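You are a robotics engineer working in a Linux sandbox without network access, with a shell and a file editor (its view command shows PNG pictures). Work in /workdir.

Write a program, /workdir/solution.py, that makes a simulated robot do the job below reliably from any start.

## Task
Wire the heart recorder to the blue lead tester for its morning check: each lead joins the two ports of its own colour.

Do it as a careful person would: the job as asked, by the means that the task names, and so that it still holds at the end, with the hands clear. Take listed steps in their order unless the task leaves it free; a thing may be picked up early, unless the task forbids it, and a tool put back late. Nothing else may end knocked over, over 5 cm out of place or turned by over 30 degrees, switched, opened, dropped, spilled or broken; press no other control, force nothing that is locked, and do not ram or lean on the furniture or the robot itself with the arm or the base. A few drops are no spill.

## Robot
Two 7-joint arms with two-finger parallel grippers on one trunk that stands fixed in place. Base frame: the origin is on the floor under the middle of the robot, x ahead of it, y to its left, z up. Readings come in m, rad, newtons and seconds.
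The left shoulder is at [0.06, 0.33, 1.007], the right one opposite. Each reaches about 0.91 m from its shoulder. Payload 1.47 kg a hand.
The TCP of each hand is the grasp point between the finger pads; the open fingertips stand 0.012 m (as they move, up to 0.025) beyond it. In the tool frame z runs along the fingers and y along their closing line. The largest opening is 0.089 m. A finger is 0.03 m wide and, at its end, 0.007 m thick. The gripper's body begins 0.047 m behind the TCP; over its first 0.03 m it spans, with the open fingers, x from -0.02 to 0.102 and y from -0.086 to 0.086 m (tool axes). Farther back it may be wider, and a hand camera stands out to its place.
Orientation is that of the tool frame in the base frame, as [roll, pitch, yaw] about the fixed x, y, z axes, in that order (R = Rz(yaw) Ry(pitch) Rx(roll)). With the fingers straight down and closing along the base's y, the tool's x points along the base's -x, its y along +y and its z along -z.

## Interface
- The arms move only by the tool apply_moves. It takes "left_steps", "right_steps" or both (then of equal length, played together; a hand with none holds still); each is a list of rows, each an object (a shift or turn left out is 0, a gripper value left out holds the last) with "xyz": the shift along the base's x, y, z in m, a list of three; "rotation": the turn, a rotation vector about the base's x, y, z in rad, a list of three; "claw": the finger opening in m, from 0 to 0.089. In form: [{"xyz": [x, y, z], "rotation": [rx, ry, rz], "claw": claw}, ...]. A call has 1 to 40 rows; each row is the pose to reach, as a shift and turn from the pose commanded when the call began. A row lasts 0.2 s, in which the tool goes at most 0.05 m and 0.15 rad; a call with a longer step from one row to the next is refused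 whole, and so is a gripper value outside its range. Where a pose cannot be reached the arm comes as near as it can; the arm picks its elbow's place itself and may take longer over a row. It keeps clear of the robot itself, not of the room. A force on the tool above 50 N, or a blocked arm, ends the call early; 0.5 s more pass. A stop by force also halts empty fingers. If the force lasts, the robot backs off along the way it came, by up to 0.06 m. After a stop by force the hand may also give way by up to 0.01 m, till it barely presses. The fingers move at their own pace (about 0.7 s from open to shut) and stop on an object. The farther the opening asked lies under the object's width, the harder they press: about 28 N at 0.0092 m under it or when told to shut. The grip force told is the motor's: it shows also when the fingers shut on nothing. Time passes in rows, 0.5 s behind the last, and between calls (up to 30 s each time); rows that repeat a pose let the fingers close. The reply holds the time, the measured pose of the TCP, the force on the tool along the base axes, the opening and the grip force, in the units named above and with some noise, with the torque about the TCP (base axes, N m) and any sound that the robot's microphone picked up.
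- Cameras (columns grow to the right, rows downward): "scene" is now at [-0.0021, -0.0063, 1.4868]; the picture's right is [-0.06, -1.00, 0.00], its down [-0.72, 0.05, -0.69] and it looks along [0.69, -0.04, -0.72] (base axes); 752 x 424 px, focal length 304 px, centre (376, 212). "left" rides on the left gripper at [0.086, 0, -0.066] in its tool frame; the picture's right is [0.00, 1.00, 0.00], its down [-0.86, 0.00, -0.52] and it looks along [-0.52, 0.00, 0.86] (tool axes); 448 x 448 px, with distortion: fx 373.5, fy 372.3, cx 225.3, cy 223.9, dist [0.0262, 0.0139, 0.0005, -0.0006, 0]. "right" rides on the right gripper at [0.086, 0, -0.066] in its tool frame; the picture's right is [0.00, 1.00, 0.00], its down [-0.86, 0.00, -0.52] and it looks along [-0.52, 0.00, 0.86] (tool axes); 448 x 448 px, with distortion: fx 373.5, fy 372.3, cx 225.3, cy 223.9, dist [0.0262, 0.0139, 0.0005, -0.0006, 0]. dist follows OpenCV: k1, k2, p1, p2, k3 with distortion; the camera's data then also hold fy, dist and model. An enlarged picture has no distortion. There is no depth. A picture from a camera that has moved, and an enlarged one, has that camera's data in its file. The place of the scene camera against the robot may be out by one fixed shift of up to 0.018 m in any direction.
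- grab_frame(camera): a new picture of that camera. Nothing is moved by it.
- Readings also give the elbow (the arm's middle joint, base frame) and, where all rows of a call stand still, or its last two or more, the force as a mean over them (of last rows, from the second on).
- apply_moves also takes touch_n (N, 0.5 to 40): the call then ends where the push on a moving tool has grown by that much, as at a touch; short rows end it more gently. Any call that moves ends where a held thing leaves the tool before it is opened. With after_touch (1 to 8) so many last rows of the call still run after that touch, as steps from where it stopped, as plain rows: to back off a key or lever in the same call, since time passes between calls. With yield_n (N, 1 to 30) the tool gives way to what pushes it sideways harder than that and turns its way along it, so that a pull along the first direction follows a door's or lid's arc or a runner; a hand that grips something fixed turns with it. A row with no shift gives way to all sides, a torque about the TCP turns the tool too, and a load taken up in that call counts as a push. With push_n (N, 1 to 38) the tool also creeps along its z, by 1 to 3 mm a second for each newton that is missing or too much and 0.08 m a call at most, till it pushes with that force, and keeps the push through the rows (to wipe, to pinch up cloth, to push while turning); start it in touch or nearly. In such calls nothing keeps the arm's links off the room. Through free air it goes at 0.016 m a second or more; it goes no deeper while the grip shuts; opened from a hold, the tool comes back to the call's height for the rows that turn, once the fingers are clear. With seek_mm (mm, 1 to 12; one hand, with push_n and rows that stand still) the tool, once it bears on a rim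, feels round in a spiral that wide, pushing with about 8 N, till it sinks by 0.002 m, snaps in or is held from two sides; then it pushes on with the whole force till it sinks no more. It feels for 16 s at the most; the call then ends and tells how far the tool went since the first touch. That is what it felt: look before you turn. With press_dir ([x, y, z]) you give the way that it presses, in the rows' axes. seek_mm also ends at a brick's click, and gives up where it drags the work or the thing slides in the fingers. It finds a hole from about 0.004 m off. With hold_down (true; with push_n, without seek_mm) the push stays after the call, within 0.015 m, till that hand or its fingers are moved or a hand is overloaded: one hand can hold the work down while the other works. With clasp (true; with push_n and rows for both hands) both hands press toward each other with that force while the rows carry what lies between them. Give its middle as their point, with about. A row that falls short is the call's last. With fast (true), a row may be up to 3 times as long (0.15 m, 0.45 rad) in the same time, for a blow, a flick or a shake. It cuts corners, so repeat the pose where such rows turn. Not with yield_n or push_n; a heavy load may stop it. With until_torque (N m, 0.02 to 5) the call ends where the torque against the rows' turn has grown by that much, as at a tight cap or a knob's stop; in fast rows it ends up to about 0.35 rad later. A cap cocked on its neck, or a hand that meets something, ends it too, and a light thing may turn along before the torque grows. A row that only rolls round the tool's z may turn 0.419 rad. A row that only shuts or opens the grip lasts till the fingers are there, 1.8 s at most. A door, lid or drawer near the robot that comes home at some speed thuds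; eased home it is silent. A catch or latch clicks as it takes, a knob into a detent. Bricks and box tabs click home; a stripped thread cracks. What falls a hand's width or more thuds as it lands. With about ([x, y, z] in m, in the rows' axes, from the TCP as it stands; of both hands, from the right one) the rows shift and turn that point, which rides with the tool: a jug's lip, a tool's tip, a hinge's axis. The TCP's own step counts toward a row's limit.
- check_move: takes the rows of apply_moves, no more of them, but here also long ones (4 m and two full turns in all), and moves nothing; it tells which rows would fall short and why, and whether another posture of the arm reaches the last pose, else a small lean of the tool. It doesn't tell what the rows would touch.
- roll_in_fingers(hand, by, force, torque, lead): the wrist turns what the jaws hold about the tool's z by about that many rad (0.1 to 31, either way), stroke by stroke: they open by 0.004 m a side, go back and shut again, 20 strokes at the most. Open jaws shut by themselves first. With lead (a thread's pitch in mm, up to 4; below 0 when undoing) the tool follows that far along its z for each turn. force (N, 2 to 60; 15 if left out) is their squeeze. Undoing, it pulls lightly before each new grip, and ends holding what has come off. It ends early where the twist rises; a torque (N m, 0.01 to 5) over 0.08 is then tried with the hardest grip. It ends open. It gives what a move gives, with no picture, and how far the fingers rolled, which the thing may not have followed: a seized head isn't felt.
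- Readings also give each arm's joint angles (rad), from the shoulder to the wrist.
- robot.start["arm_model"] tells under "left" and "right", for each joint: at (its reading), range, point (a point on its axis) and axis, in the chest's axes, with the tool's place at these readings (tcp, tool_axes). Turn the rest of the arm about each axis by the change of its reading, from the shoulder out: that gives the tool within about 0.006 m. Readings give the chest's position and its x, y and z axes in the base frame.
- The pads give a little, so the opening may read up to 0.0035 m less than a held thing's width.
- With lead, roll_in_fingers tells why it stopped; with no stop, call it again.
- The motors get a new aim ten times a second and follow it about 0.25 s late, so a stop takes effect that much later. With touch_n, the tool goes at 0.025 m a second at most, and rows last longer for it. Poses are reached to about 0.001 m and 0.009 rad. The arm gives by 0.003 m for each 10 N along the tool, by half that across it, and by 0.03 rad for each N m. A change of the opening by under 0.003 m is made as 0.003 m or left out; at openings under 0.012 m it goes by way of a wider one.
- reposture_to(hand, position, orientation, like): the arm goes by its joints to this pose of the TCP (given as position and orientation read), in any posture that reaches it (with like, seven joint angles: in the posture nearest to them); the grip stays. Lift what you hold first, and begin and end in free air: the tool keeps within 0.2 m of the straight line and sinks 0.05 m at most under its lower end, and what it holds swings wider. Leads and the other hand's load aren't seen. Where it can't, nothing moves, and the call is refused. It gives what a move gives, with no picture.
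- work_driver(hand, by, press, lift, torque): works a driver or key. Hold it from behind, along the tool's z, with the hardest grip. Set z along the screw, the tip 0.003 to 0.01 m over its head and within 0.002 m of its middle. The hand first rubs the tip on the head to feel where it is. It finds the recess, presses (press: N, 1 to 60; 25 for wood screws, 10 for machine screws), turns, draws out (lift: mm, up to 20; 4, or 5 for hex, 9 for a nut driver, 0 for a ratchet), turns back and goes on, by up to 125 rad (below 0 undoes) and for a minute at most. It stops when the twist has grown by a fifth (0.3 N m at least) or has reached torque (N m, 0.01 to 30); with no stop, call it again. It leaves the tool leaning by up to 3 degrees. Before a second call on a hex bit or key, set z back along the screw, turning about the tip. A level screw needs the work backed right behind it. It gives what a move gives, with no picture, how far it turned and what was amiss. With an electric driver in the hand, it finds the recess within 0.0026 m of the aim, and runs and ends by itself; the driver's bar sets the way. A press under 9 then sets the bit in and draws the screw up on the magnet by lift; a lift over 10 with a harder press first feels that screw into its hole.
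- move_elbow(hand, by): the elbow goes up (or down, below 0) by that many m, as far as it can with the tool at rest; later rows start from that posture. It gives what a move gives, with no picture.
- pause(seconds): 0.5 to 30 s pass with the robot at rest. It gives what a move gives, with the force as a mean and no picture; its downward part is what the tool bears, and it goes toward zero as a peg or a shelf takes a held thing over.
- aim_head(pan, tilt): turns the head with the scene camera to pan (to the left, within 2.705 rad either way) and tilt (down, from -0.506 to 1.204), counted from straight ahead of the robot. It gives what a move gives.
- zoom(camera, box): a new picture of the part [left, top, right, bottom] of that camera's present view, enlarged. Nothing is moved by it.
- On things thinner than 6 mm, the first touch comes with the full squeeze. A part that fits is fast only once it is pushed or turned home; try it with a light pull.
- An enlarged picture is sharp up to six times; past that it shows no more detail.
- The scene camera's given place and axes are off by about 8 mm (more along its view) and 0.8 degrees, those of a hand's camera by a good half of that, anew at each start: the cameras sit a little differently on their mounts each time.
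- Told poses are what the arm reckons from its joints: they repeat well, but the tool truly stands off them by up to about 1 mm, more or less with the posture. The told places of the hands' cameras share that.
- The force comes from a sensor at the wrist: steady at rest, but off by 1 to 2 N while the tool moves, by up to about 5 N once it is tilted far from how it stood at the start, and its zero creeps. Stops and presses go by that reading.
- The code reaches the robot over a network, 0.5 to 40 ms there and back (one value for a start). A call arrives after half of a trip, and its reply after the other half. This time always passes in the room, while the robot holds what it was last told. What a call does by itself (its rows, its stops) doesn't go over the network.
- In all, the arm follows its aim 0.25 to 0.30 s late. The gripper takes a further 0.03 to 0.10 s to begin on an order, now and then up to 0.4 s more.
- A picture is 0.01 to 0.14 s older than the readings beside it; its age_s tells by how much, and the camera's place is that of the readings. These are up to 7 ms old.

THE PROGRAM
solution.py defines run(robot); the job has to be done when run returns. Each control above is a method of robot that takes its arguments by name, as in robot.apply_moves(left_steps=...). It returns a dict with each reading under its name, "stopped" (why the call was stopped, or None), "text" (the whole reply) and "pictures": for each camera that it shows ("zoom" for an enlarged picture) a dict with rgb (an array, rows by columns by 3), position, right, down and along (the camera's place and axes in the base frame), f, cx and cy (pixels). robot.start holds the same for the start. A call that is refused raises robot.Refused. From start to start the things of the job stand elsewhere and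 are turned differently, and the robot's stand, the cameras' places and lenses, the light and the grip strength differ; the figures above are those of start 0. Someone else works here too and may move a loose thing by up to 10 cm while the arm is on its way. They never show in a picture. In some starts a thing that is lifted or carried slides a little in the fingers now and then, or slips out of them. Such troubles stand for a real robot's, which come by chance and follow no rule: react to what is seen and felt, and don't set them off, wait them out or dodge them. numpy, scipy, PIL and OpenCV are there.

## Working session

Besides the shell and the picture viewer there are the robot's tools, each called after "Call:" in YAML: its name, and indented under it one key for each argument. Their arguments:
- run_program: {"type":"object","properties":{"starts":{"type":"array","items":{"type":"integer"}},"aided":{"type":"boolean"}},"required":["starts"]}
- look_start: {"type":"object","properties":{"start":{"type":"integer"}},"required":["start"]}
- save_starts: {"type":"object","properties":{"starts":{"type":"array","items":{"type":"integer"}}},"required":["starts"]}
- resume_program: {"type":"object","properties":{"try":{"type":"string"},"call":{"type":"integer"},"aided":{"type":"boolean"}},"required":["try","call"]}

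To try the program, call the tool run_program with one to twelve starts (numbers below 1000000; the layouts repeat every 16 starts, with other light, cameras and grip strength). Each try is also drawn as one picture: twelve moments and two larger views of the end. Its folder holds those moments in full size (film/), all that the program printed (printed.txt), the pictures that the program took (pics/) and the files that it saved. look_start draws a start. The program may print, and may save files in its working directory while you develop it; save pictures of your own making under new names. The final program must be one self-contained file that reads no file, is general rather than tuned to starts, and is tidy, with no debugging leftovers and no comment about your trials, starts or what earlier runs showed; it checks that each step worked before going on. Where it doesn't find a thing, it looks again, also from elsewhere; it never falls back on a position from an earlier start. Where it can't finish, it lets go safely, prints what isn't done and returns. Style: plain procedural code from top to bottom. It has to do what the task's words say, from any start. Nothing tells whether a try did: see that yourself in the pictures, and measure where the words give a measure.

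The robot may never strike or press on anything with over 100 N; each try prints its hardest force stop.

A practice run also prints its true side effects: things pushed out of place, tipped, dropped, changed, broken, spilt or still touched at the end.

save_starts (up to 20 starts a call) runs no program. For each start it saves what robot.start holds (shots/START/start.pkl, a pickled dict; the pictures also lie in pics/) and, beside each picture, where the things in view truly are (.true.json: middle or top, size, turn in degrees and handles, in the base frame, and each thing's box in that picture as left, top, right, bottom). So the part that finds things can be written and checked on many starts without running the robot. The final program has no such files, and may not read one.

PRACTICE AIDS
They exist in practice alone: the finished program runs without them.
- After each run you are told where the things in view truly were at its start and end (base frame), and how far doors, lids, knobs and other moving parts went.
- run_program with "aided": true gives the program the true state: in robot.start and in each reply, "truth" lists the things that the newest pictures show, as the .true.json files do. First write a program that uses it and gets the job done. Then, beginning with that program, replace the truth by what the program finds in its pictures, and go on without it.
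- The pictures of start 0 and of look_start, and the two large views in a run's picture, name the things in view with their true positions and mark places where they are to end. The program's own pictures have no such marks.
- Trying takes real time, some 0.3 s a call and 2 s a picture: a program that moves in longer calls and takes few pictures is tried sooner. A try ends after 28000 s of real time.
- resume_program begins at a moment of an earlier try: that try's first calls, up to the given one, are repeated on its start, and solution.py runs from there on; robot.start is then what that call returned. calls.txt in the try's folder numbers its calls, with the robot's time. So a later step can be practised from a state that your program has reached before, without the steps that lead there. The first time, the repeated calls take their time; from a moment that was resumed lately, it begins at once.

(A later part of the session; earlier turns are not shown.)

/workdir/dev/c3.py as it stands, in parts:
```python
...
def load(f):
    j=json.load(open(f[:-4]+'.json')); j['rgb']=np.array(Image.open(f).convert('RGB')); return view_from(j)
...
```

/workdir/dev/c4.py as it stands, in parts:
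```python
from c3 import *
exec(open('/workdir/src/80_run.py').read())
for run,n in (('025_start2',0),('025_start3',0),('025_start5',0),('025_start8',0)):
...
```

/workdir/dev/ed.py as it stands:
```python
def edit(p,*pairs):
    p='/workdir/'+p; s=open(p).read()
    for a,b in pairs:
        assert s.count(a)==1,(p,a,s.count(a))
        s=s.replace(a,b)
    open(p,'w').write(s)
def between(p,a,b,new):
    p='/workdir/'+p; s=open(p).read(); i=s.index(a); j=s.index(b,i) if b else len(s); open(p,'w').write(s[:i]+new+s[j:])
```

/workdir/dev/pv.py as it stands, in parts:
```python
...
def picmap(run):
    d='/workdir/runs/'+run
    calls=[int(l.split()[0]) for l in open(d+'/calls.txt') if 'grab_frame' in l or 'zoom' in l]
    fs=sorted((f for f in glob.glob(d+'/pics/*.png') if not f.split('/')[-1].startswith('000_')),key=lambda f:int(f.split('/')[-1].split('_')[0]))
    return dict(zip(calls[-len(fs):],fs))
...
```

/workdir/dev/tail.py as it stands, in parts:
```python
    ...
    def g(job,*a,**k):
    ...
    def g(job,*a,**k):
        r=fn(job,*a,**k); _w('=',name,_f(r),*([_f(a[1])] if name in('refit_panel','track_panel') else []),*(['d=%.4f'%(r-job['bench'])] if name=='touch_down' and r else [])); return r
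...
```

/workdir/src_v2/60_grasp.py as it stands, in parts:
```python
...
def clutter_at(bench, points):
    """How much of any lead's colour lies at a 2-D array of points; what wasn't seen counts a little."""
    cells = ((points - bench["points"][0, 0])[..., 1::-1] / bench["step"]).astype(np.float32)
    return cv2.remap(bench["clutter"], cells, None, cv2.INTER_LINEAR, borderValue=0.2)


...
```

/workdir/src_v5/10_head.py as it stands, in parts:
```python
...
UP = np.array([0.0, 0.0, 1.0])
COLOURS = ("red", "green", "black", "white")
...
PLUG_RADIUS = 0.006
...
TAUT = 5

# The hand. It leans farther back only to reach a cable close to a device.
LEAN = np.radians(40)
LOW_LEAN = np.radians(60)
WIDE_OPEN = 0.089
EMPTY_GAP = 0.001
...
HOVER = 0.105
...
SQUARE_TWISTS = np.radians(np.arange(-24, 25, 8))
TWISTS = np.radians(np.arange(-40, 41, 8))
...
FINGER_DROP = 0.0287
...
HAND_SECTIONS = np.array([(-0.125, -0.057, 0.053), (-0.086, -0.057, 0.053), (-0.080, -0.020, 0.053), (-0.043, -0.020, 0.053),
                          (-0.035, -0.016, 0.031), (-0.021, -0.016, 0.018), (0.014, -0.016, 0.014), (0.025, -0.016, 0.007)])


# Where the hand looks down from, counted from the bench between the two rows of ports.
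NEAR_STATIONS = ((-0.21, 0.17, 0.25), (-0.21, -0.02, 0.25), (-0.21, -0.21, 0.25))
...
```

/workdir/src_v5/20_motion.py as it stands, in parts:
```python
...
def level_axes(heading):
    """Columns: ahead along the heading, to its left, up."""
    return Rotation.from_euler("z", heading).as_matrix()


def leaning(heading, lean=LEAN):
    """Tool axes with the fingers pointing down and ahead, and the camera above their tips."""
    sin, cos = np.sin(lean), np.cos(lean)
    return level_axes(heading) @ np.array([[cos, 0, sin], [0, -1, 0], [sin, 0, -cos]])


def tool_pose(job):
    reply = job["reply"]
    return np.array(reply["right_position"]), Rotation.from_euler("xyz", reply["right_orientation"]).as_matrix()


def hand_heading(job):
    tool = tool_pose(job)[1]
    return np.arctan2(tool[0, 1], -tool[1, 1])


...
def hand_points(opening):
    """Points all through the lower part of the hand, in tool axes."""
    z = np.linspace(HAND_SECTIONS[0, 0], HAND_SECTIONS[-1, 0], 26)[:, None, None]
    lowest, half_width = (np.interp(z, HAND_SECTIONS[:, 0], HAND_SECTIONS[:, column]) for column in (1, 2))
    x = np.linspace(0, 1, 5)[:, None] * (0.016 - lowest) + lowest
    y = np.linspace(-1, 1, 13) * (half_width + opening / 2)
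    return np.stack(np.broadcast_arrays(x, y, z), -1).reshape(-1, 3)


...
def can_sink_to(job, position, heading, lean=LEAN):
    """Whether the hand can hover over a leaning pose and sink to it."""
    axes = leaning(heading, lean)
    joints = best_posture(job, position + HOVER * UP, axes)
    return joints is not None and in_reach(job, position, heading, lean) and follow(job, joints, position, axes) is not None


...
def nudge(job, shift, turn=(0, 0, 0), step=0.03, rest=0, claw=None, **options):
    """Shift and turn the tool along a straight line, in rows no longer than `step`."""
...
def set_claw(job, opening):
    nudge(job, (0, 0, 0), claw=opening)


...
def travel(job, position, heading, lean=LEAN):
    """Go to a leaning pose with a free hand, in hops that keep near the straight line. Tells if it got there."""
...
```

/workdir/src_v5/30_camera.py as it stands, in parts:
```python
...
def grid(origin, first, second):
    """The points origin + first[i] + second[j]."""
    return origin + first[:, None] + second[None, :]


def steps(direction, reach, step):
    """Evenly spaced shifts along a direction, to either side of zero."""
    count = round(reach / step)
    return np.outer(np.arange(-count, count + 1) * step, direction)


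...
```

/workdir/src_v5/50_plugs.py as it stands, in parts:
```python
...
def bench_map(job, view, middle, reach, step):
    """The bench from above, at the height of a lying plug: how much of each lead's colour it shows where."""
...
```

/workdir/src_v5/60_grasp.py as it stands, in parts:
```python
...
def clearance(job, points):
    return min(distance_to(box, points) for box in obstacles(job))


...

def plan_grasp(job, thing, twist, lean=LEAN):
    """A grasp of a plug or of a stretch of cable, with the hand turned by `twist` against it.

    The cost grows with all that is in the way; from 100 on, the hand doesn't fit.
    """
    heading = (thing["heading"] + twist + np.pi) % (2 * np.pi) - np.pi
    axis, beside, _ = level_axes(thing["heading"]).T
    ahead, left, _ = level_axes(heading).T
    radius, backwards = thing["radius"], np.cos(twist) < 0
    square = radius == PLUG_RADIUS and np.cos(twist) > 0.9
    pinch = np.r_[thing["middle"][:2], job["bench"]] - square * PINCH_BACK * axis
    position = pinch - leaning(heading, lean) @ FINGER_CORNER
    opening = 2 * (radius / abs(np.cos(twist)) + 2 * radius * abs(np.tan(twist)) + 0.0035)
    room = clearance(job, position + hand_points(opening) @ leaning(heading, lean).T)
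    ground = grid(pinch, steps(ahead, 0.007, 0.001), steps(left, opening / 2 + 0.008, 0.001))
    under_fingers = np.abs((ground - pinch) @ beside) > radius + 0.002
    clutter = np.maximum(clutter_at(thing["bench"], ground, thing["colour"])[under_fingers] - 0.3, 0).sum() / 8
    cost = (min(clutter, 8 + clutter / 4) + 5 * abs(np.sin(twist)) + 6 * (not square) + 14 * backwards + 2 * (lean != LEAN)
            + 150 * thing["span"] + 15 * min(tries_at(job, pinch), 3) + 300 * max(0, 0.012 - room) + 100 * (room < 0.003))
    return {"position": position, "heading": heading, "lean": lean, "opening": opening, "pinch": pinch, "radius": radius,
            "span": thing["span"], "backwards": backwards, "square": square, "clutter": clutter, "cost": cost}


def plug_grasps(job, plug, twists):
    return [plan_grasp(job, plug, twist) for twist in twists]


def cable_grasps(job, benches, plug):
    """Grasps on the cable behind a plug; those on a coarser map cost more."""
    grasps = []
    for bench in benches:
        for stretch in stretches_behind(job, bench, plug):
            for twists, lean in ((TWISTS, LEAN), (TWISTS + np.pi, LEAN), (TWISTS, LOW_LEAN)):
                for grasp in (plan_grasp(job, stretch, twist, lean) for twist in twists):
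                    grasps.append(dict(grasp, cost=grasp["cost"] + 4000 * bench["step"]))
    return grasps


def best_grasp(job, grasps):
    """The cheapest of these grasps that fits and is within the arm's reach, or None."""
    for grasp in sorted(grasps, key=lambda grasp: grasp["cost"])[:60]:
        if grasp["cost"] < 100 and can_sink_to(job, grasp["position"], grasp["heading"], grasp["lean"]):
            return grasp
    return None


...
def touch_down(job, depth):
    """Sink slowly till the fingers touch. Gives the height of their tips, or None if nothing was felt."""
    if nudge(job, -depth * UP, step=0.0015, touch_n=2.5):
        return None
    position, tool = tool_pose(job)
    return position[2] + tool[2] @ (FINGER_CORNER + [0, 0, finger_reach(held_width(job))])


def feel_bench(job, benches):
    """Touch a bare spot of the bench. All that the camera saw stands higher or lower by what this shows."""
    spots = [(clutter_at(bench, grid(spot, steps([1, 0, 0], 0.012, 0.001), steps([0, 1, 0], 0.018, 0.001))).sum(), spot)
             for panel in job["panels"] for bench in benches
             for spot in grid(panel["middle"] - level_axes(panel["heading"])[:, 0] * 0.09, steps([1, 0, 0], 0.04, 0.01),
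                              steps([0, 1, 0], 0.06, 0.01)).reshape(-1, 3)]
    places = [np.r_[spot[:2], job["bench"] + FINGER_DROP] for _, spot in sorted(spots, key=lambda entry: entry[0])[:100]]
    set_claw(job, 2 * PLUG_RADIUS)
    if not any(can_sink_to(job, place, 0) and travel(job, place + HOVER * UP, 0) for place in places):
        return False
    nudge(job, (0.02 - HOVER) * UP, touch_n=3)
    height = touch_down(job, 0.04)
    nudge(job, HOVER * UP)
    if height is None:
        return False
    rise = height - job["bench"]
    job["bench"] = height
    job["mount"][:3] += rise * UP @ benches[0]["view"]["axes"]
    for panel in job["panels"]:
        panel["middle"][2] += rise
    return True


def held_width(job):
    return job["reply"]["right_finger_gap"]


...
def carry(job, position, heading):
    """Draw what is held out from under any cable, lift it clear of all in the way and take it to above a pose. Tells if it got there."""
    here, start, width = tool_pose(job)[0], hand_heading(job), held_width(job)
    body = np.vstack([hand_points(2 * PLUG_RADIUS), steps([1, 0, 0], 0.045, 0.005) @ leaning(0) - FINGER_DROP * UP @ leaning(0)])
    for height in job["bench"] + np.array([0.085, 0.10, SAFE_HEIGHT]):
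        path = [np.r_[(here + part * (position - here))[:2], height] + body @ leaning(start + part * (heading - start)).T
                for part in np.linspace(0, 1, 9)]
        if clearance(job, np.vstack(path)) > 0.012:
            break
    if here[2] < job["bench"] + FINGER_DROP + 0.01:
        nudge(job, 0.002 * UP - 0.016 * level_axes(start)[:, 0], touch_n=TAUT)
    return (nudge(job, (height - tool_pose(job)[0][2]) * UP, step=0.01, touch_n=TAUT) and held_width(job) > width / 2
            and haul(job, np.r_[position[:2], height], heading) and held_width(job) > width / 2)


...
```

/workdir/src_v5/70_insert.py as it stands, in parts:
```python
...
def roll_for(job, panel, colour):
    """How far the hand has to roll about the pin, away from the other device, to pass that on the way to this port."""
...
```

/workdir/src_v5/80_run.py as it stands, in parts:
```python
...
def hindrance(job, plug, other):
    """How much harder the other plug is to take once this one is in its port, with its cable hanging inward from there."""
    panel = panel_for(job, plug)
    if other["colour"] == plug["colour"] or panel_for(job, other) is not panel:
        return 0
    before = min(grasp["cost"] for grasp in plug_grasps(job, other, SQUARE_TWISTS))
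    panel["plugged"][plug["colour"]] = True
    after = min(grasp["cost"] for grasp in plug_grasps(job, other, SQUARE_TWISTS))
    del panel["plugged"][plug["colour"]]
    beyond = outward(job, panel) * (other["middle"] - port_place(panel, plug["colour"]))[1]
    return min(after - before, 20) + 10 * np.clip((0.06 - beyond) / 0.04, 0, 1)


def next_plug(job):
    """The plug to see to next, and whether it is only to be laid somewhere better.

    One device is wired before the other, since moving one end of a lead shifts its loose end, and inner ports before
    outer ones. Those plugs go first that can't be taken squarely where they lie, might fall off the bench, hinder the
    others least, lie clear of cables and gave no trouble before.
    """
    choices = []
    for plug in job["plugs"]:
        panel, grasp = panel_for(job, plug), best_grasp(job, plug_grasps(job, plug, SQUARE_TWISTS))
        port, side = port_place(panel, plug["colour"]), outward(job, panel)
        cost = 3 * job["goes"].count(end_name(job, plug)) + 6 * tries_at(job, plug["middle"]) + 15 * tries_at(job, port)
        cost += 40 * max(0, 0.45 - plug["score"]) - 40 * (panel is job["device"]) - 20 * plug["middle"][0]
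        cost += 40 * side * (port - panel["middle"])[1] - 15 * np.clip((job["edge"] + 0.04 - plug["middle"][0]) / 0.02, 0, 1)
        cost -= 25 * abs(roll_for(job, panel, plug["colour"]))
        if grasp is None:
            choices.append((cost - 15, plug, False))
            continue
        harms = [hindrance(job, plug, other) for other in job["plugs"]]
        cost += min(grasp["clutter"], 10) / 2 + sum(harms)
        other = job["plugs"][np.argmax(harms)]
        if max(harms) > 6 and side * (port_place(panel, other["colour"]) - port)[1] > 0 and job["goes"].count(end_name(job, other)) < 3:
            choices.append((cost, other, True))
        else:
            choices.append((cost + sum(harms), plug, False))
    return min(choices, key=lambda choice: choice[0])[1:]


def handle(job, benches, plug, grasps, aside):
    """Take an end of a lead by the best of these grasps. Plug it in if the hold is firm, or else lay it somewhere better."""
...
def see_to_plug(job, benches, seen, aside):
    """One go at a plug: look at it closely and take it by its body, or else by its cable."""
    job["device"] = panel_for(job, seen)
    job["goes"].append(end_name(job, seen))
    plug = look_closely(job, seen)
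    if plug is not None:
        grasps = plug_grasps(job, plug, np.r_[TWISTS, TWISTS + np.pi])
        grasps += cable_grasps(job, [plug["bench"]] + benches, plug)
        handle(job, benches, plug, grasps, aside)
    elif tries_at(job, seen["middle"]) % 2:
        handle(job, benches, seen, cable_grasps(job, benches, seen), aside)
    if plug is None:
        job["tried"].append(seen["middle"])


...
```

```bash
cd /workdir && cat > dev/p1.py <<'EOF'
from ed import *
between('src/60_grasp.py','def feel_bench(','def held_width(','''def bare_places(job, benches):
    """Places for the hand to touch the bench at, the barest first: clear of the devices, in reach and well apart."""
    spots = [(clutter_at(bench, grid(spot, steps([1, 0, 0], 0.012, 0.001), steps([0, 1, 0], 0.018, 0.001))).sum(), spot)
             for panel in job["panels"] for bench in benches
             for spot in grid(panel["middle"] - level_axes(panel["heading"])[:, 0] * 0.09, steps([1, 0, 0], 0.04, 0.01),
                              steps([0, 1, 0], 0.06, 0.01)).reshape(-1, 3)]
    places = []
    for _, spot in sorted(spots, key=lambda entry: entry[0])[:300]:
        place = np.r_[spot[:2], job["bench"] + FINGER_DROP]
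        if (len(places) < 5 and all(np.linalg.norm(place - other) > 0.035 for other in places)
                and clearance(job, place + hand_points(0.02) @ leaning(0).T) > 0.02 and can_sink_to(job, place, 0)):
            places.append(place)
    return places


def feel_bench(job, benches):
    """Touch the bench till two places agree on its height. All that the camera saw stands higher or lower by what this shows."""
    set_claw(job, 2 * PLUG_RADIUS)
    heights = []
    for place in bare_places(job, benches):
        if travel(job, place + HOVER * UP, 0):
            height = touch_down(job, 0.04) if nudge(job, (0.02 - HOVER) * UP, touch_n=3) else None
            nudge(job, HOVER * UP)
            heights = sorted(heights + [height] * (height is not None))
        if len(heights) > 1 and heights[1] - heights[0] < 0.0015:
            break
    else:
        return False
    lift = np.mean(heights[:2]) - job["bench"]
    job["bench"] += lift
    job["mount"][:3] += lift * UP @ benches[0]["view"]["axes"]
    for panel in job["panels"]:
        panel["middle"][2] += lift
    return True


''')
edit('src/60_grasp.py',
('''def plug_grasps(job, plug, twists):
    return [plan_grasp(job, plug, twist) for twist in twists]
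''','''def square_grasps(job, plug):
    return [plan_grasp(job, plug, twist, LEAN) for twist in SQUARE_TWISTS]


def all_grasps(job, thing):
    """Grasps from behind at each lean, and from the front."""
    return [plan_grasp(job, thing, twist + turn, lean) for twist in TWISTS
            for turn, lean in ((0, LEAN), (0, LOW_LEAN), (0, STEEP_LEAN), (np.pi, LEAN), (np.pi, STEEP_LEAN))]
'''),
('''    grasps = []
    for bench in benches:
        for stretch in stretches_behind(job, bench, plug):
            for twists, lean in ((TWISTS, LEAN), (TWISTS + np.pi, LEAN), (TWISTS, LOW_LEAN)):
                for grasp in (plan_grasp(job, stretch, twist, lean) for twist in twists):
                    grasps.append(dict(grasp, cost=grasp["cost"] + 4000 * bench["step"]))
    return grasps
''','''    return [dict(grasp, cost=grasp["cost"] + 4000 * bench["step"])
            for bench in benches for stretch in stretches_behind(job, bench, plug) for grasp in all_grasps(job, stretch)]
'''),
('def plan_grasp(job, thing, twist, lean=LEAN):','def plan_grasp(job, thing, twist, lean):'),
('square = radius == PLUG_RADIUS and np.cos(twist) > 0.9','square = radius == PLUG_RADIUS and np.cos(twist) > 0.9 and lean == LEAN'),
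)
edit('src/80_run.py',
('''    before = min(grasp["cost"] for grasp in plug_grasps(job, other, SQUARE_TWISTS))''','''    before = min(grasp["cost"] for grasp in square_grasps(job, other))'''),
('''    after = min(grasp["cost"] for grasp in plug_grasps(job, other, SQUARE_TWISTS))''','''    after = min(grasp["cost"] for grasp in square_grasps(job, other))'''),
('best_grasp(job, plug_grasps(job, plug, SQUARE_TWISTS))','best_grasp(job, square_grasps(job, plug))'),
('''        grasps = plug_grasps(job, plug, np.r_[TWISTS, TWISTS + np.pi])
        grasps += cable_grasps(job, [plug["bench"]] + benches, plug)
        handle(job, benches, plug, grasps, aside)''','''        handle(job, benches, plug, all_grasps(job, plug) + cable_grasps(job, [plug["bench"]] + benches, plug), aside)'''))
edit('src/10_head.py',
('''# The hand. It leans farther back only to reach a cable close to a device.
LEAN = np.radians(40)
LOW_LEAN = np.radians(60)
''','''# The hand. It leans more or less than usual only to reach what lies close to a device.
LEAN = np.radians(40)
LOW_LEAN = np.radians(60)
STEEP_LEAN = np.radians(10)
'''),
('''(0.014, -0.016, 0.014), (0.025, -0.016, 0.007)])

''','''(0.014, -0.016, 0.014), (0.025, -0.016, 0.007)])
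# The underside of its camera's bracket.
BRACKET = np.array(list(itertools.product(np.linspace(0.025, 0.102, 6), (-0.03, 0, 0.03), [-0.047])))
'''))
edit('src/20_motion.py',
('    return np.stack(np.broadcast_arrays(x, y, z), -1).reshape(-1, 3)','    return np.vstack([np.stack(np.broadcast_arrays(x, y, z), -1).reshape(-1, 3), BRACKET])'))
EOF
cd dev && python3 p1.py && cat > f2.py <<'EOF'
from lab import *
from c3 import load
from pv import picmap
import re
START=pickle.load(open('/workdir/shots/0/start.pkl','rb'))
def goes(run):
    """replay state at each look_closely"""
    d='/workdir/runs/'+run; job=pickle.load(open(d+'/job.pkl','rb')); m=picmap(run); L=open(d+'/log.txt').read().split('\n')
    st=[l for l in L if l.startswith('  state')][1]; P=re.findall(r'middle:(\[[^\]]*\]), heading:([-\d.]+)',st)
    for p,(mi,h) in zip(job['panels'],P): p['middle']=np.array(eval(mi)); p['heading']=float(h); p['plugged']={}
    job.update(robot=types.SimpleNamespace(start=START),reply=START,tried=[],goes=[],device=None,hang=0.023,plugs=[])
    col=None; pan=None; surv=[]
    for i,l in enumerate(L):
        if l.startswith('> survey') and not L[i-1].startswith('= loose'): surv=[]
        if re.match(r'  pic \d+',l): surv.append(int(l.split()[-1]))
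        r=re.search(r'= refit_panel .*middle:(\[[^\]]*\]), heading:([-\d.]+), name:(\w+)',l)
        if r: pan=[p for p in job['panels'] if p['name']==r[3]][0]; pan['middle']=np.array(eval(r[1])); pan['heading']=float(r[2])
        if '< plug_in True' in l: pan['plugged'][col]=True
        r=re.search(r'NOT IN PORT (\w+) (\w+)',l)
        if r: [p for p in job['panels'] if p['name']==r[1]][0]['plugged'].pop(r[2],None)
        r=re.search(r'< look_closely \{colour:(\w+), middle:(\[[^\]]*\]), heading:([-\d.]+)',l)
        if r:
            col=r[1]; j=i
            while 'look_closely' not in L[j-1] : j-=1
            ks=[int(x.split()[-1]) for x in L[j:i] if 'pic' in x]
            yield job,ks[-1],m,list(surv),{'colour':r[1],'middle':np.array(eval(r[2])),'heading':float(r[3]),'radius':PLUG_RADIUS,'span':0,'score':0.7}
def show(g): return 'NONE' if g is None else '%s%s lean%.0f h%.0f span%.0f open%.0f c%.1f/%.1f %s'%('cable' if g['radius']<0.003 else 'plug',' sq'*int(g['square']),np.degrees(g['lean']),np.degrees(g['heading']),1000*g['span'],1000*g['opening'],g['clutter'],g['cost'],'back'*int(g['backwards']))
if __name__=='__main__':
  for run in sys.argv[1].split(','):
    for job,k,m,surv,plug in goes(run):
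        if len(sys.argv)>2 and k not in map(int,sys.argv[2:]): continue
        t=time.time(); plug['bench']=bench_map(job,load(m[k]),plug['middle'],(0.09,0.09),0.001)
        sq=best_grasp(job,square_grasps(job,plug))
        if sq and sq['cost']<6: continue
        B=[bench_map(job,w,w['position']+[0.08,0,0],(0.16,0.24),0.0015) for w in (load(m[s]) for s in surv)]
        gs=all_grasps(job,plug)+cable_grasps(job,[plug['bench']]+B,plug)
        print(run,k,plug['colour'],plug['middle'][:2].round(3),round(np.degrees(plug['heading'])),'| new',show(best_grasp(job,gs)),'| old',show(best_grasp(job,[g for g in gs if g['lean']!=STEEP_LEAN and not(g['radius']>0.003 and g['lean']!=LEAN)])),'%.1fs'%(time.time()-t),flush=True)
EOF
nproc; (python3 f2.py 035_start41 > /tmp/a1 &  python3 f2.py 035_start40,035_start42,035_start43,035_start55 > /tmp/a2; wait); cat /tmp/a1 /tmp/a2
```

```text
2
035_start41 49 black [ 0.698 -0.485] -89 | new cable lean60 h-51 span35 open15 c1.7/21.0  | old cable lean60 h-51 span35 open15 c1.7/21.0  1.3s
035_start41 218 red [ 0.726 -0.533] -90 | new plug lean10 h-114 span0 open31 c0.0/12.6  | old NONE 2.4s
035_start41 447 black [ 0.731 -0.147] 71 | new cable lean40 h15 span115 open11 c1.4/32.2  | old cable lean40 h15 span115 open11 c1.4/32.2  1.4s
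035_start41 491 black [ 0.728 -0.149] 65 | new cable lean40 h11 span125 open11 c1.1/31.8  | old cable lean40 h11 span125 open11 c1.1/31.8  3.3s
035_start41 532 black [ 0.728 -0.158] 62 | new cable lean40 h8 span110 open11 c0.0/28.5  | old cable lean40 h8 span110 open11 c0.0/28.5  1.4s
035_start41 574 black [ 0.724 -0.193] 45 | new cable lean40 h-2 span80 open11 c1.8/26.5  | old cable lean40 h-2 span80 open11 c1.8/26.5  1.4s
035_start41 607 black [ 0.721 -0.2  ] 34 | new cable lean40 h20 span70 open11 c1.0/21.5  | old cable lean40 h20 span70 open11 c1.0/21.5  1.5s
035_start40 40 black [ 0.7   -0.542] -91 | new plug lean10 h-99 span0 open22 c0.0/8.7  | old cable lean40 h-48 span30 open17 c0.0/17.7  1.3s
035_start42 39 black [ 0.657 -0.368] -94 | new plug lean40 h-54 span0 open43 c0.2/9.6  | old plug lean40 h-54 span0 open43 c0.2/9.6  1.3s
035_start42 333 black [0.69  0.004] 75 | new cable lean60 h58 span30 open15 c0.0/18.5  | old cable lean60 h58 span30 open15 c0.0/18.5  1.6s
035_start55 44 black [ 0.66  -0.372] -86 | new cable lean40 h-46 span55 open17 c0.0/21.1  | old cable lean40 h-46 span55 open17 c0.0/21.1  1.3s
035_start55 75 white [ 0.655 -0.443] -93 | new plug lean10 h-93 span0 open19 c0.0/8.0  | old cable lean40 h-41 span30 open19 c0.0/18.4  1.4s
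035_start55 99 white [ 0.658 -0.437] -97 | new plug lean10 h-97 span0 open19 c0.0/8.0  | old cable lean60 h-52 span30 open17 c0.0/20.1  1.4sTraceback (most recent call last):
  File "/workdir/dev/f2.py", line 32, in <module>
    t=time.time(); plug['bench']=bench_map(job,load(m[k]),plug['middle'],(0.09,0.09),0.001)
                                                    ~^^^
KeyError: 651
```

```bash
cd /workdir/dev && cat > p2.py <<'EOF'
from ed import *
edit('src/60_grasp.py',
('''    ground = grid(pinch, steps(ahead, 0.007, 0.001), steps(left, opening / 2 + 0.008, 0.001))
''','''    flat = 0.01 * (lean == STEEP_LEAN)
    ground = grid(pinch + flat * ahead, steps(ahead, 0.007 + flat, 0.001), steps(left, opening / 2 + 0.008, 0.001))
'''),
('''    here, start, width = tool_pose(job)[0], hand_heading(job), held_width(job)
''','''    (here, tool), start, width = tool_pose(job), hand_heading(job), held_width(job)
'''),
('''    if here[2] < job["bench"] + FINGER_DROP + 0.01:
        nudge(job, 0.002 * UP - 0.016 * level_axes(start)[:, 0], touch_n=TAUT)
''','''    back = 0.002 * UP - 0.016 * level_axes(start)[:, 0]
    if here[2] < job["bench"] + FINGER_DROP + 0.01 and clearance(job, here + back + hand_points(width) @ tool.T) > 0.003:
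        nudge(job, back, touch_n=TAUT)
'''))
EOF
python3 p2.py && cd .. && ./build.sh && grep -l "pop" runs/0[23]*/log.txt; grep -h "pop" runs/03*/log.txt | cut -c1-300 | head; cd dev; cat > f3.py <<'EOF'
exec(open('f1.py').read().split('spots =')[0])
t=time.time(); print(np.array(bare_places(job,benches)),time.time()-t)
for p in job['panels']:
    for c in COLOURS: print(p['name'],c,round(np.degrees(roll_for(dict(job,hang=0.023),p,c))))
EOF
python3 f3.py
```

```text
1471 solution.py
runs/025_start5/log.txt
runs/034_start36/log.txt
      !! #1036 apply_moves [0.5661, -0.1657, 0.7714] [-1.4, 0.7, -0.4] 0.0029 stopped in row 1 (right hand): the force on the tool changed by as much as was asked; the commanded pose now lies on the row's line, as far along as the tool got ['heard: pop']
[[ 0.5712  0.0547  0.7709]
 [ 0.6988 -0.1863  0.7709]
 [ 0.6588 -0.2063  0.7709]
 [ 0.6112 -0.0553  0.7709]
 [ 0.6112  0.0147  0.7709]] 0.24149179458618164
recorder red 0
recorder green 0
recorder black 0
recorder white 0
tester red 0
tester green 0
tester black 38
tester white 20
```

Call:
run_program:
  starts: [68,44,45,46,47,57]

```text
start 68: the program ran to its end; ended at 1156 s after 602 calls; force stops 0; side effects: none; picture: runs/036_start68/film.png
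truly, at the start (base frame, m): green lead middle [0.561, -0.173, 0.742]; green plug middle [0.55, 0.023, 0.746], turned 9.0 degrees; green plug middle [0.572, -0.368, 0.746], turned 10.0 degrees; white lead middle [0.565, 0.006, 0.742]; white plug middle [0.534, 0.2, 0.746], turned 12.0 degrees; white plug middle [0.582, -0.189, 0.746], turned 13.0 degrees; red lead middle [0.656, -0.162, 0.743]; red plug middle [0.629, 0.031, 0.746], turned 12.0 degrees; red plug middle [0.663, -0.357, 0.746], turned 14.0 degrees; black lead middle [0.619, -0.027, 0.743]; black plug middle [0.59, 0.159, 0.746], turned 16.0 degrees; black plug middle [0.634, -0.216, 0.746], turned -5.0 degrees; round tape measure middle [0.6, 0.23, 0.749], turned -90.0 degrees; rounds card middle [0.645, 0.329, 0.797], turned -180.0 degrees; thick memo pad middle [0.695, 0.223, 0.748], turned -87.0 degrees; small ward tablet middle [0.645, 0.405, 0.802], turned -180.0 degrees
truly, at the end (base frame, m): green lead middle [0.604, -0.131, 0.763]; green plug middle [0.67, -0.015, 0.782], turned -87.0 degrees; green plug middle [0.715, -0.256, 0.782], turned -121.0 degrees; white lead middle [0.624, -0.057, 0.771]; white plug middle [0.669, 0.069, 0.782], turned -85.0 degrees; red lead middle [0.603, -0.137, 0.759]; red plug middle [0.67, -0.057, 0.782], turned -88.0 degrees; black lead middle [0.623, -0.057, 0.76]; black plug middle [0.67, 0.027, 0.782], turned 85.0 degrees; black plug middle [0.766, -0.141, 0.782], turned -114.0 degrees; round tape measure middle [0.6, 0.23, 0.749], turned -90.0 degrees; thick memo pad middle [0.695, 0.223, 0.748], turned -87.0 degrees; rounds card middle [0.645, 0.329, 0.797], turned -180.0 degrees; heart recorder middle [0.802, 0.007, 0.783], turned -89.0 degrees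; desk file holder middle [0.645, 0.37, 0.76], turned -90.0 degrees; small ward tablet middle [0.645, 0.405, 0.802], turned -180.0 degrees
Done: each lead joins the two ports of its colour.

start 44: the program ran to its end; ended at 1506 s after 789 calls; force stops 0; side effects: none; picture: runs/036_start44/film.png
truly, at the start (base frame, m): green lead middle [0.571, -0.2, 0.744]; green plug middle [0.542, -0.013, 0.749], turned -34.0 degrees; green plug middle [0.59, -0.392, 0.746], turned 45.0 degrees; white lead middle [0.553, -0.09, 0.743]; white plug middle [0.552, 0.105, 0.746], turned 21.0 degrees; white plug middle [0.563, -0.286, 0.746], turned 7.0 degrees; red lead middle [0.625, -0.074, 0.742]; red plug middle [0.624, 0.122, 0.746], turned 6.0 degrees; red plug middle [0.626, -0.27, 0.746], turned 6.0 degrees; black lead middle [0.658, -0.078, 0.742]; black plug middle [0.658, 0.118, 0.746], turned 5.0 degrees; black plug middle [0.658, -0.274, 0.746], turned 6.0 degrees; round tape measure middle [0.6, 0.23, 0.749], turned -90.0 degrees
truly, at the end (base frame, m): green lead middle [0.631, -0.131, 0.76]; green plug middle [0.68, 0.006, 0.782], turned 88.0 degrees; white lead middle [0.625, -0.053, 0.757]; white plug middle [0.681, 0.09, 0.782], turned -85.0 degrees; red lead middle [0.615, -0.114, 0.759]; red plug middle [0.679, -0.036, 0.782], turned 86.0 degrees; black lead middle [0.651, -0.05, 0.771]; black plug middle [0.681, 0.048, 0.782], turned 89.0 degrees; round tape measure middle [0.601, 0.23, 0.749], turned -90.0 degrees; thick memo pad middle [0.695, 0.223, 0.748], turned -87.0 degrees; rounds card middle [0.645, 0.328, 0.797], turned 180.0 degrees; heart recorder middle [0.812, 0.025, 0.783], turned -91.0 degrees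; desk file holder middle [0.645, 0.37, 0.76], turned -90.0 degrees; small ward tablet middle [0.645, 0.405, 0.802], turned 180.0 degrees; chart marker middle [0.791, 0.295, 0.758], turned -90.0 degrees
Done: each lead joins the two ports of its colour.

start 45: the program ran to its end; ended at 1142 s after 636 calls; force stops 0; side effects: none; picture: runs/036_start45/film.png
truly, at the start (base frame, m): green lead middle [0.523, -0.066, 0.742]; green plug middle [0.523, 0.13, 0.746], turned 6.0 degrees; green plug middle [0.524, -0.262, 0.746], turned 6.0 degrees; white lead middle [0.575, -0.115, 0.742]; white plug middle [0.564, 0.081, 0.746], turned 3.0 degrees; white plug middle [0.59, -0.311, 0.746], turned 10.0 degrees; red lead middle [0.639, -0.148, 0.743]; red plug middle [0.635, 0.048, 0.746], turned 5.0 degrees; red plug middle [0.64, -0.343, 0.746], turned 5.0 degrees; black lead middle [0.61, -0.031, 0.742]; black plug middle [0.561, 0.159, 0.746], turned 21.0 degrees; black plug middle [0.654, -0.222, 0.746], turned 119.0 degrees; round tape measure middle [0.6, 0.23, 0.749], turned -90.0 degrees
truly, at the end (base frame, m): green lead middle [0.608, -0.152, 0.769]; green plug middle [0.695, -0.01, 0.782], turned -81.0 degrees; green plug middle [0.677, -0.282, 0.782], turned -92.0 degrees; white lead middle [0.601, -0.074, 0.766]; white plug middle [0.683, 0.073, 0.782], turned -80.0 degrees; white plug middle [0.676, -0.198, 0.782], turned -96.0 degrees; red lead middle [0.594, -0.168, 0.761]; red plug middle [0.701, -0.052, 0.782], turned -81.0 degrees; red plug middle [0.677, -0.24, 0.782], turned -94.0 degrees; black lead middle [0.588, -0.065, 0.759]; black plug middle [0.689, 0.032, 0.782], turned -79.0 degrees; black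 plug middle [0.676, -0.156, 0.782], turned 94.0 degrees; lead tester middle [0.759, -0.218, 0.783], turned -89.0 degrees; small ward tablet middle [0.645, 0.405, 0.802], turned 180.0 degrees
Done: each lead joins the two ports of its colour.

start 46: the program ran to its end; ended at 1118 s after 619 calls; force stops 0; side effects: none; picture: runs/036_start46/film.png
truly, at the start (base frame, m): green lead middle [0.527, -0.082, 0.742]; green plug middle [0.53, 0.114, 0.746], turned 5.0 degrees; green plug middle [0.523, -0.278, 0.746], turned 5.0 degrees; white lead middle [0.579, -0.13, 0.743]; white plug middle [0.58, 0.064, 0.746], turned -1.0 degrees; white plug middle [0.583, -0.325, 0.746], turned 152.0 degrees; red lead middle [0.598, -0.04, 0.742]; red plug middle [0.58, 0.154, 0.746], turned 9.0 degrees; red plug middle [0.612, -0.235, 0.746], turned 7.0 degrees; black lead middle [0.658, -0.072, 0.742]; black plug middle [0.667, 0.124, 0.746], turned 3.0 degrees; black plug middle [0.65, -0.268, 0.746], turned 3.0 degrees; round tape measure middle [0.6, 0.23, 0.749], turned -90.0 degrees; rounds card middle [0.645, 0.329, 0.797], turned -180.0 degrees
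truly, at the end (base frame, m): green lead middle [0.615, -0.131, 0.767]; green plug middle [0.686, 0.008, 0.782], turned -90.0 degrees; green plug middle [0.689, -0.271, 0.782], turned 91.0 degrees; white lead middle [0.627, -0.061, 0.764]; white plug middle [0.692, 0.092, 0.782], turned -91.0 degrees; white plug middle [0.696, -0.187, 0.782], turned 95.0 degrees; red lead middle [0.602, -0.115, 0.761]; red plug middle [0.684, -0.034, 0.782], turned -86.0 degrees; red plug middle [0.693, -0.229, 0.782], turned 87.0 degrees; black lead middle [0.6, -0.048, 0.759]; black plug middle [0.689, 0.05, 0.782], turned -87.0 degrees; black plug middle [0.7, -0.145, 0.782], turned 91.0 degrees; lead tester middle [0.776, -0.215, 0.783], turned -95.0 degrees; small ward tablet middle [0.645, 0.405, 0.802], turned -180.0 degrees
Done: each lead joins the two ports of its colour.

start 47: the program ran to its end; ended at 1657 s after 908 calls; force stops 0; side effects: none; picture: runs/036_start47/film.png
truly, at the start (base frame, m): green lead middle [0.565, -0.233, 0.742]; green plug middle [0.551, -0.038, 0.746], turned 13.0 degrees; green plug middle [0.601, -0.427, 0.746], turned 13.0 degrees; white lead middle [0.592, -0.045, 0.744]; white plug middle [0.601, 0.149, 0.746], turned -2.0 degrees; white plug middle [0.574, -0.238, 0.746], turned 173.0 degrees; red lead middle [0.599, -0.101, 0.743]; red plug middle [0.569, 0.087, 0.746], turned 9.0 degrees; red plug middle [0.616, -0.293, 0.746], turned 15.0 degrees; black lead middle [0.657, -0.067, 0.742]; black plug middle [0.648, 0.128, 0.746], turned 8.0 degrees; black plug middle [0.666, -0.263, 0.746], turned 9.0 degrees; round tape measure middle [0.6, 0.23, 0.749], turned -90.0 degrees; rounds card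 middle [0.645, 0.328, 0.797], turned 180.0 degrees; thick memo pad middle [0.695, 0.223, 0.748], turned -87.0 degrees; small ward tablet middle [0.645, 0.405, 0.802], turned 180.0 degrees
truly, at the end (base frame, m): green lead middle [0.62, -0.137, 0.767]; green plug middle [0.682, 0.005, 0.782], turned -84.0 degrees; green plug middle [0.701, -0.266, 0.782], turned 96.0 degrees; white lead middle [0.614, -0.057, 0.77]; white plug middle [0.686, 0.089, 0.782], turned -91.0 degrees; white plug middle [0.699, -0.182, 0.782], turned -96.0 degrees; red lead middle [0.596, -0.129, 0.758]; red plug middle [0.681, -0.037, 0.782], turned 88.0 degrees; red plug middle [0.7, -0.224, 0.782], turned -93.0 degrees; black lead middle [0.604, -0.067, 0.766]; black plug middle [0.638, 0.039, 0.757], turned -125.0 degrees; black plug middle [0.698, -0.14, 0.782], turned 97.0 degrees; heart recorder middle [0.815, 0.021, 0.783], turned -92.0 degrees; thick memo pad middle [0.695, 0.223, 0.748], turned -87.0 degrees; round tape measure middle [0.6, 0.23, 0.749], turned -90.0 degrees; lead tester middle [0.782, -0.201, 0.783], turned -89.0 degrees
Not done: the black lead isn't in the recorder.

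start 57: the program ran to its end; ended at 1495 s after 757 calls; force stops 0; side effects: none; picture: runs/036_start57/film.png
truly, at the start (base frame, m): green lead middle [0.606, -0.367, 0.742]; green plug middle [0.588, -0.172, 0.746], turned 11.0 degrees; green plug middle [0.623, -0.563, 0.746], turned 11.0 degrees; white lead middle [0.628, -0.239, 0.742]; white plug middle [0.626, -0.043, 0.746], turned 6.0 degrees; white plug middle [0.63, -0.435, 0.746], turned 6.0 degrees; red lead middle [0.707, -0.375, 0.755]; red plug middle [0.686, -0.19, 0.746], turned -162.0 degrees; red plug middle [0.689, -0.564, 0.746], turned -10.0 degrees; black lead middle [0.699, -0.292, 0.742]; black plug middle [0.701, -0.098, 0.746], turned 5.0 degrees; black plug middle [0.699, -0.487, 0.746], turned 6.0 degrees; door middle [0.0, -0.722, 0.999], turned to 0.0 degrees (shut 0.0, open 100.0); round tape measure middle [0.65, 0.03, 0.749], turned -90.0 degrees; rounds card middle [0.695, 0.128, 0.797], turned 180.0 degrees
truly, at the end (base frame, m): green lead middle [0.651, -0.353, 0.763]; green plug middle [0.735, -0.211, 0.782], turned 88.0 degrees; green plug middle [0.72, -0.484, 0.782], turned 94.0 degrees; white lead middle [0.646, -0.269, 0.762]; white plug middle [0.73, -0.127, 0.782], turned -82.0 degrees; white plug middle [0.719, -0.4, 0.782], turned 102.0 degrees; red lead middle [0.635, -0.353, 0.765]; red plug middle [0.737, -0.253, 0.782], turned 94.0 degrees; red plug middle [0.719, -0.442, 0.782], turned 87.0 degrees; black lead middle [0.64, -0.271, 0.76]; black plug middle [0.732, -0.169, 0.782], turned 89.0 degrees; black plug middle [0.718, -0.358, 0.782], turned 92.0 degrees; lead tester middle [0.801, -0.42, 0.783], turned -89.0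 degrees; heart recorder middle [0.865, -0.182, 0.783], turned -87.0 degrees; round tape measure middle [0.65, 0.03, 0.749], turned -90.0 degrees
truly, parts that move: door turns from 0 (shut) to 100 (open) degrees: 0 at the start, 0 to 0 on the way, 0 at the end; orange clipboard pen flap turns from 0 (shut) to 91 (open) degrees: 90 at the start, 90 to 90 on the way, 90 at the end
Done: each lead joins the two ports of its colour.
```

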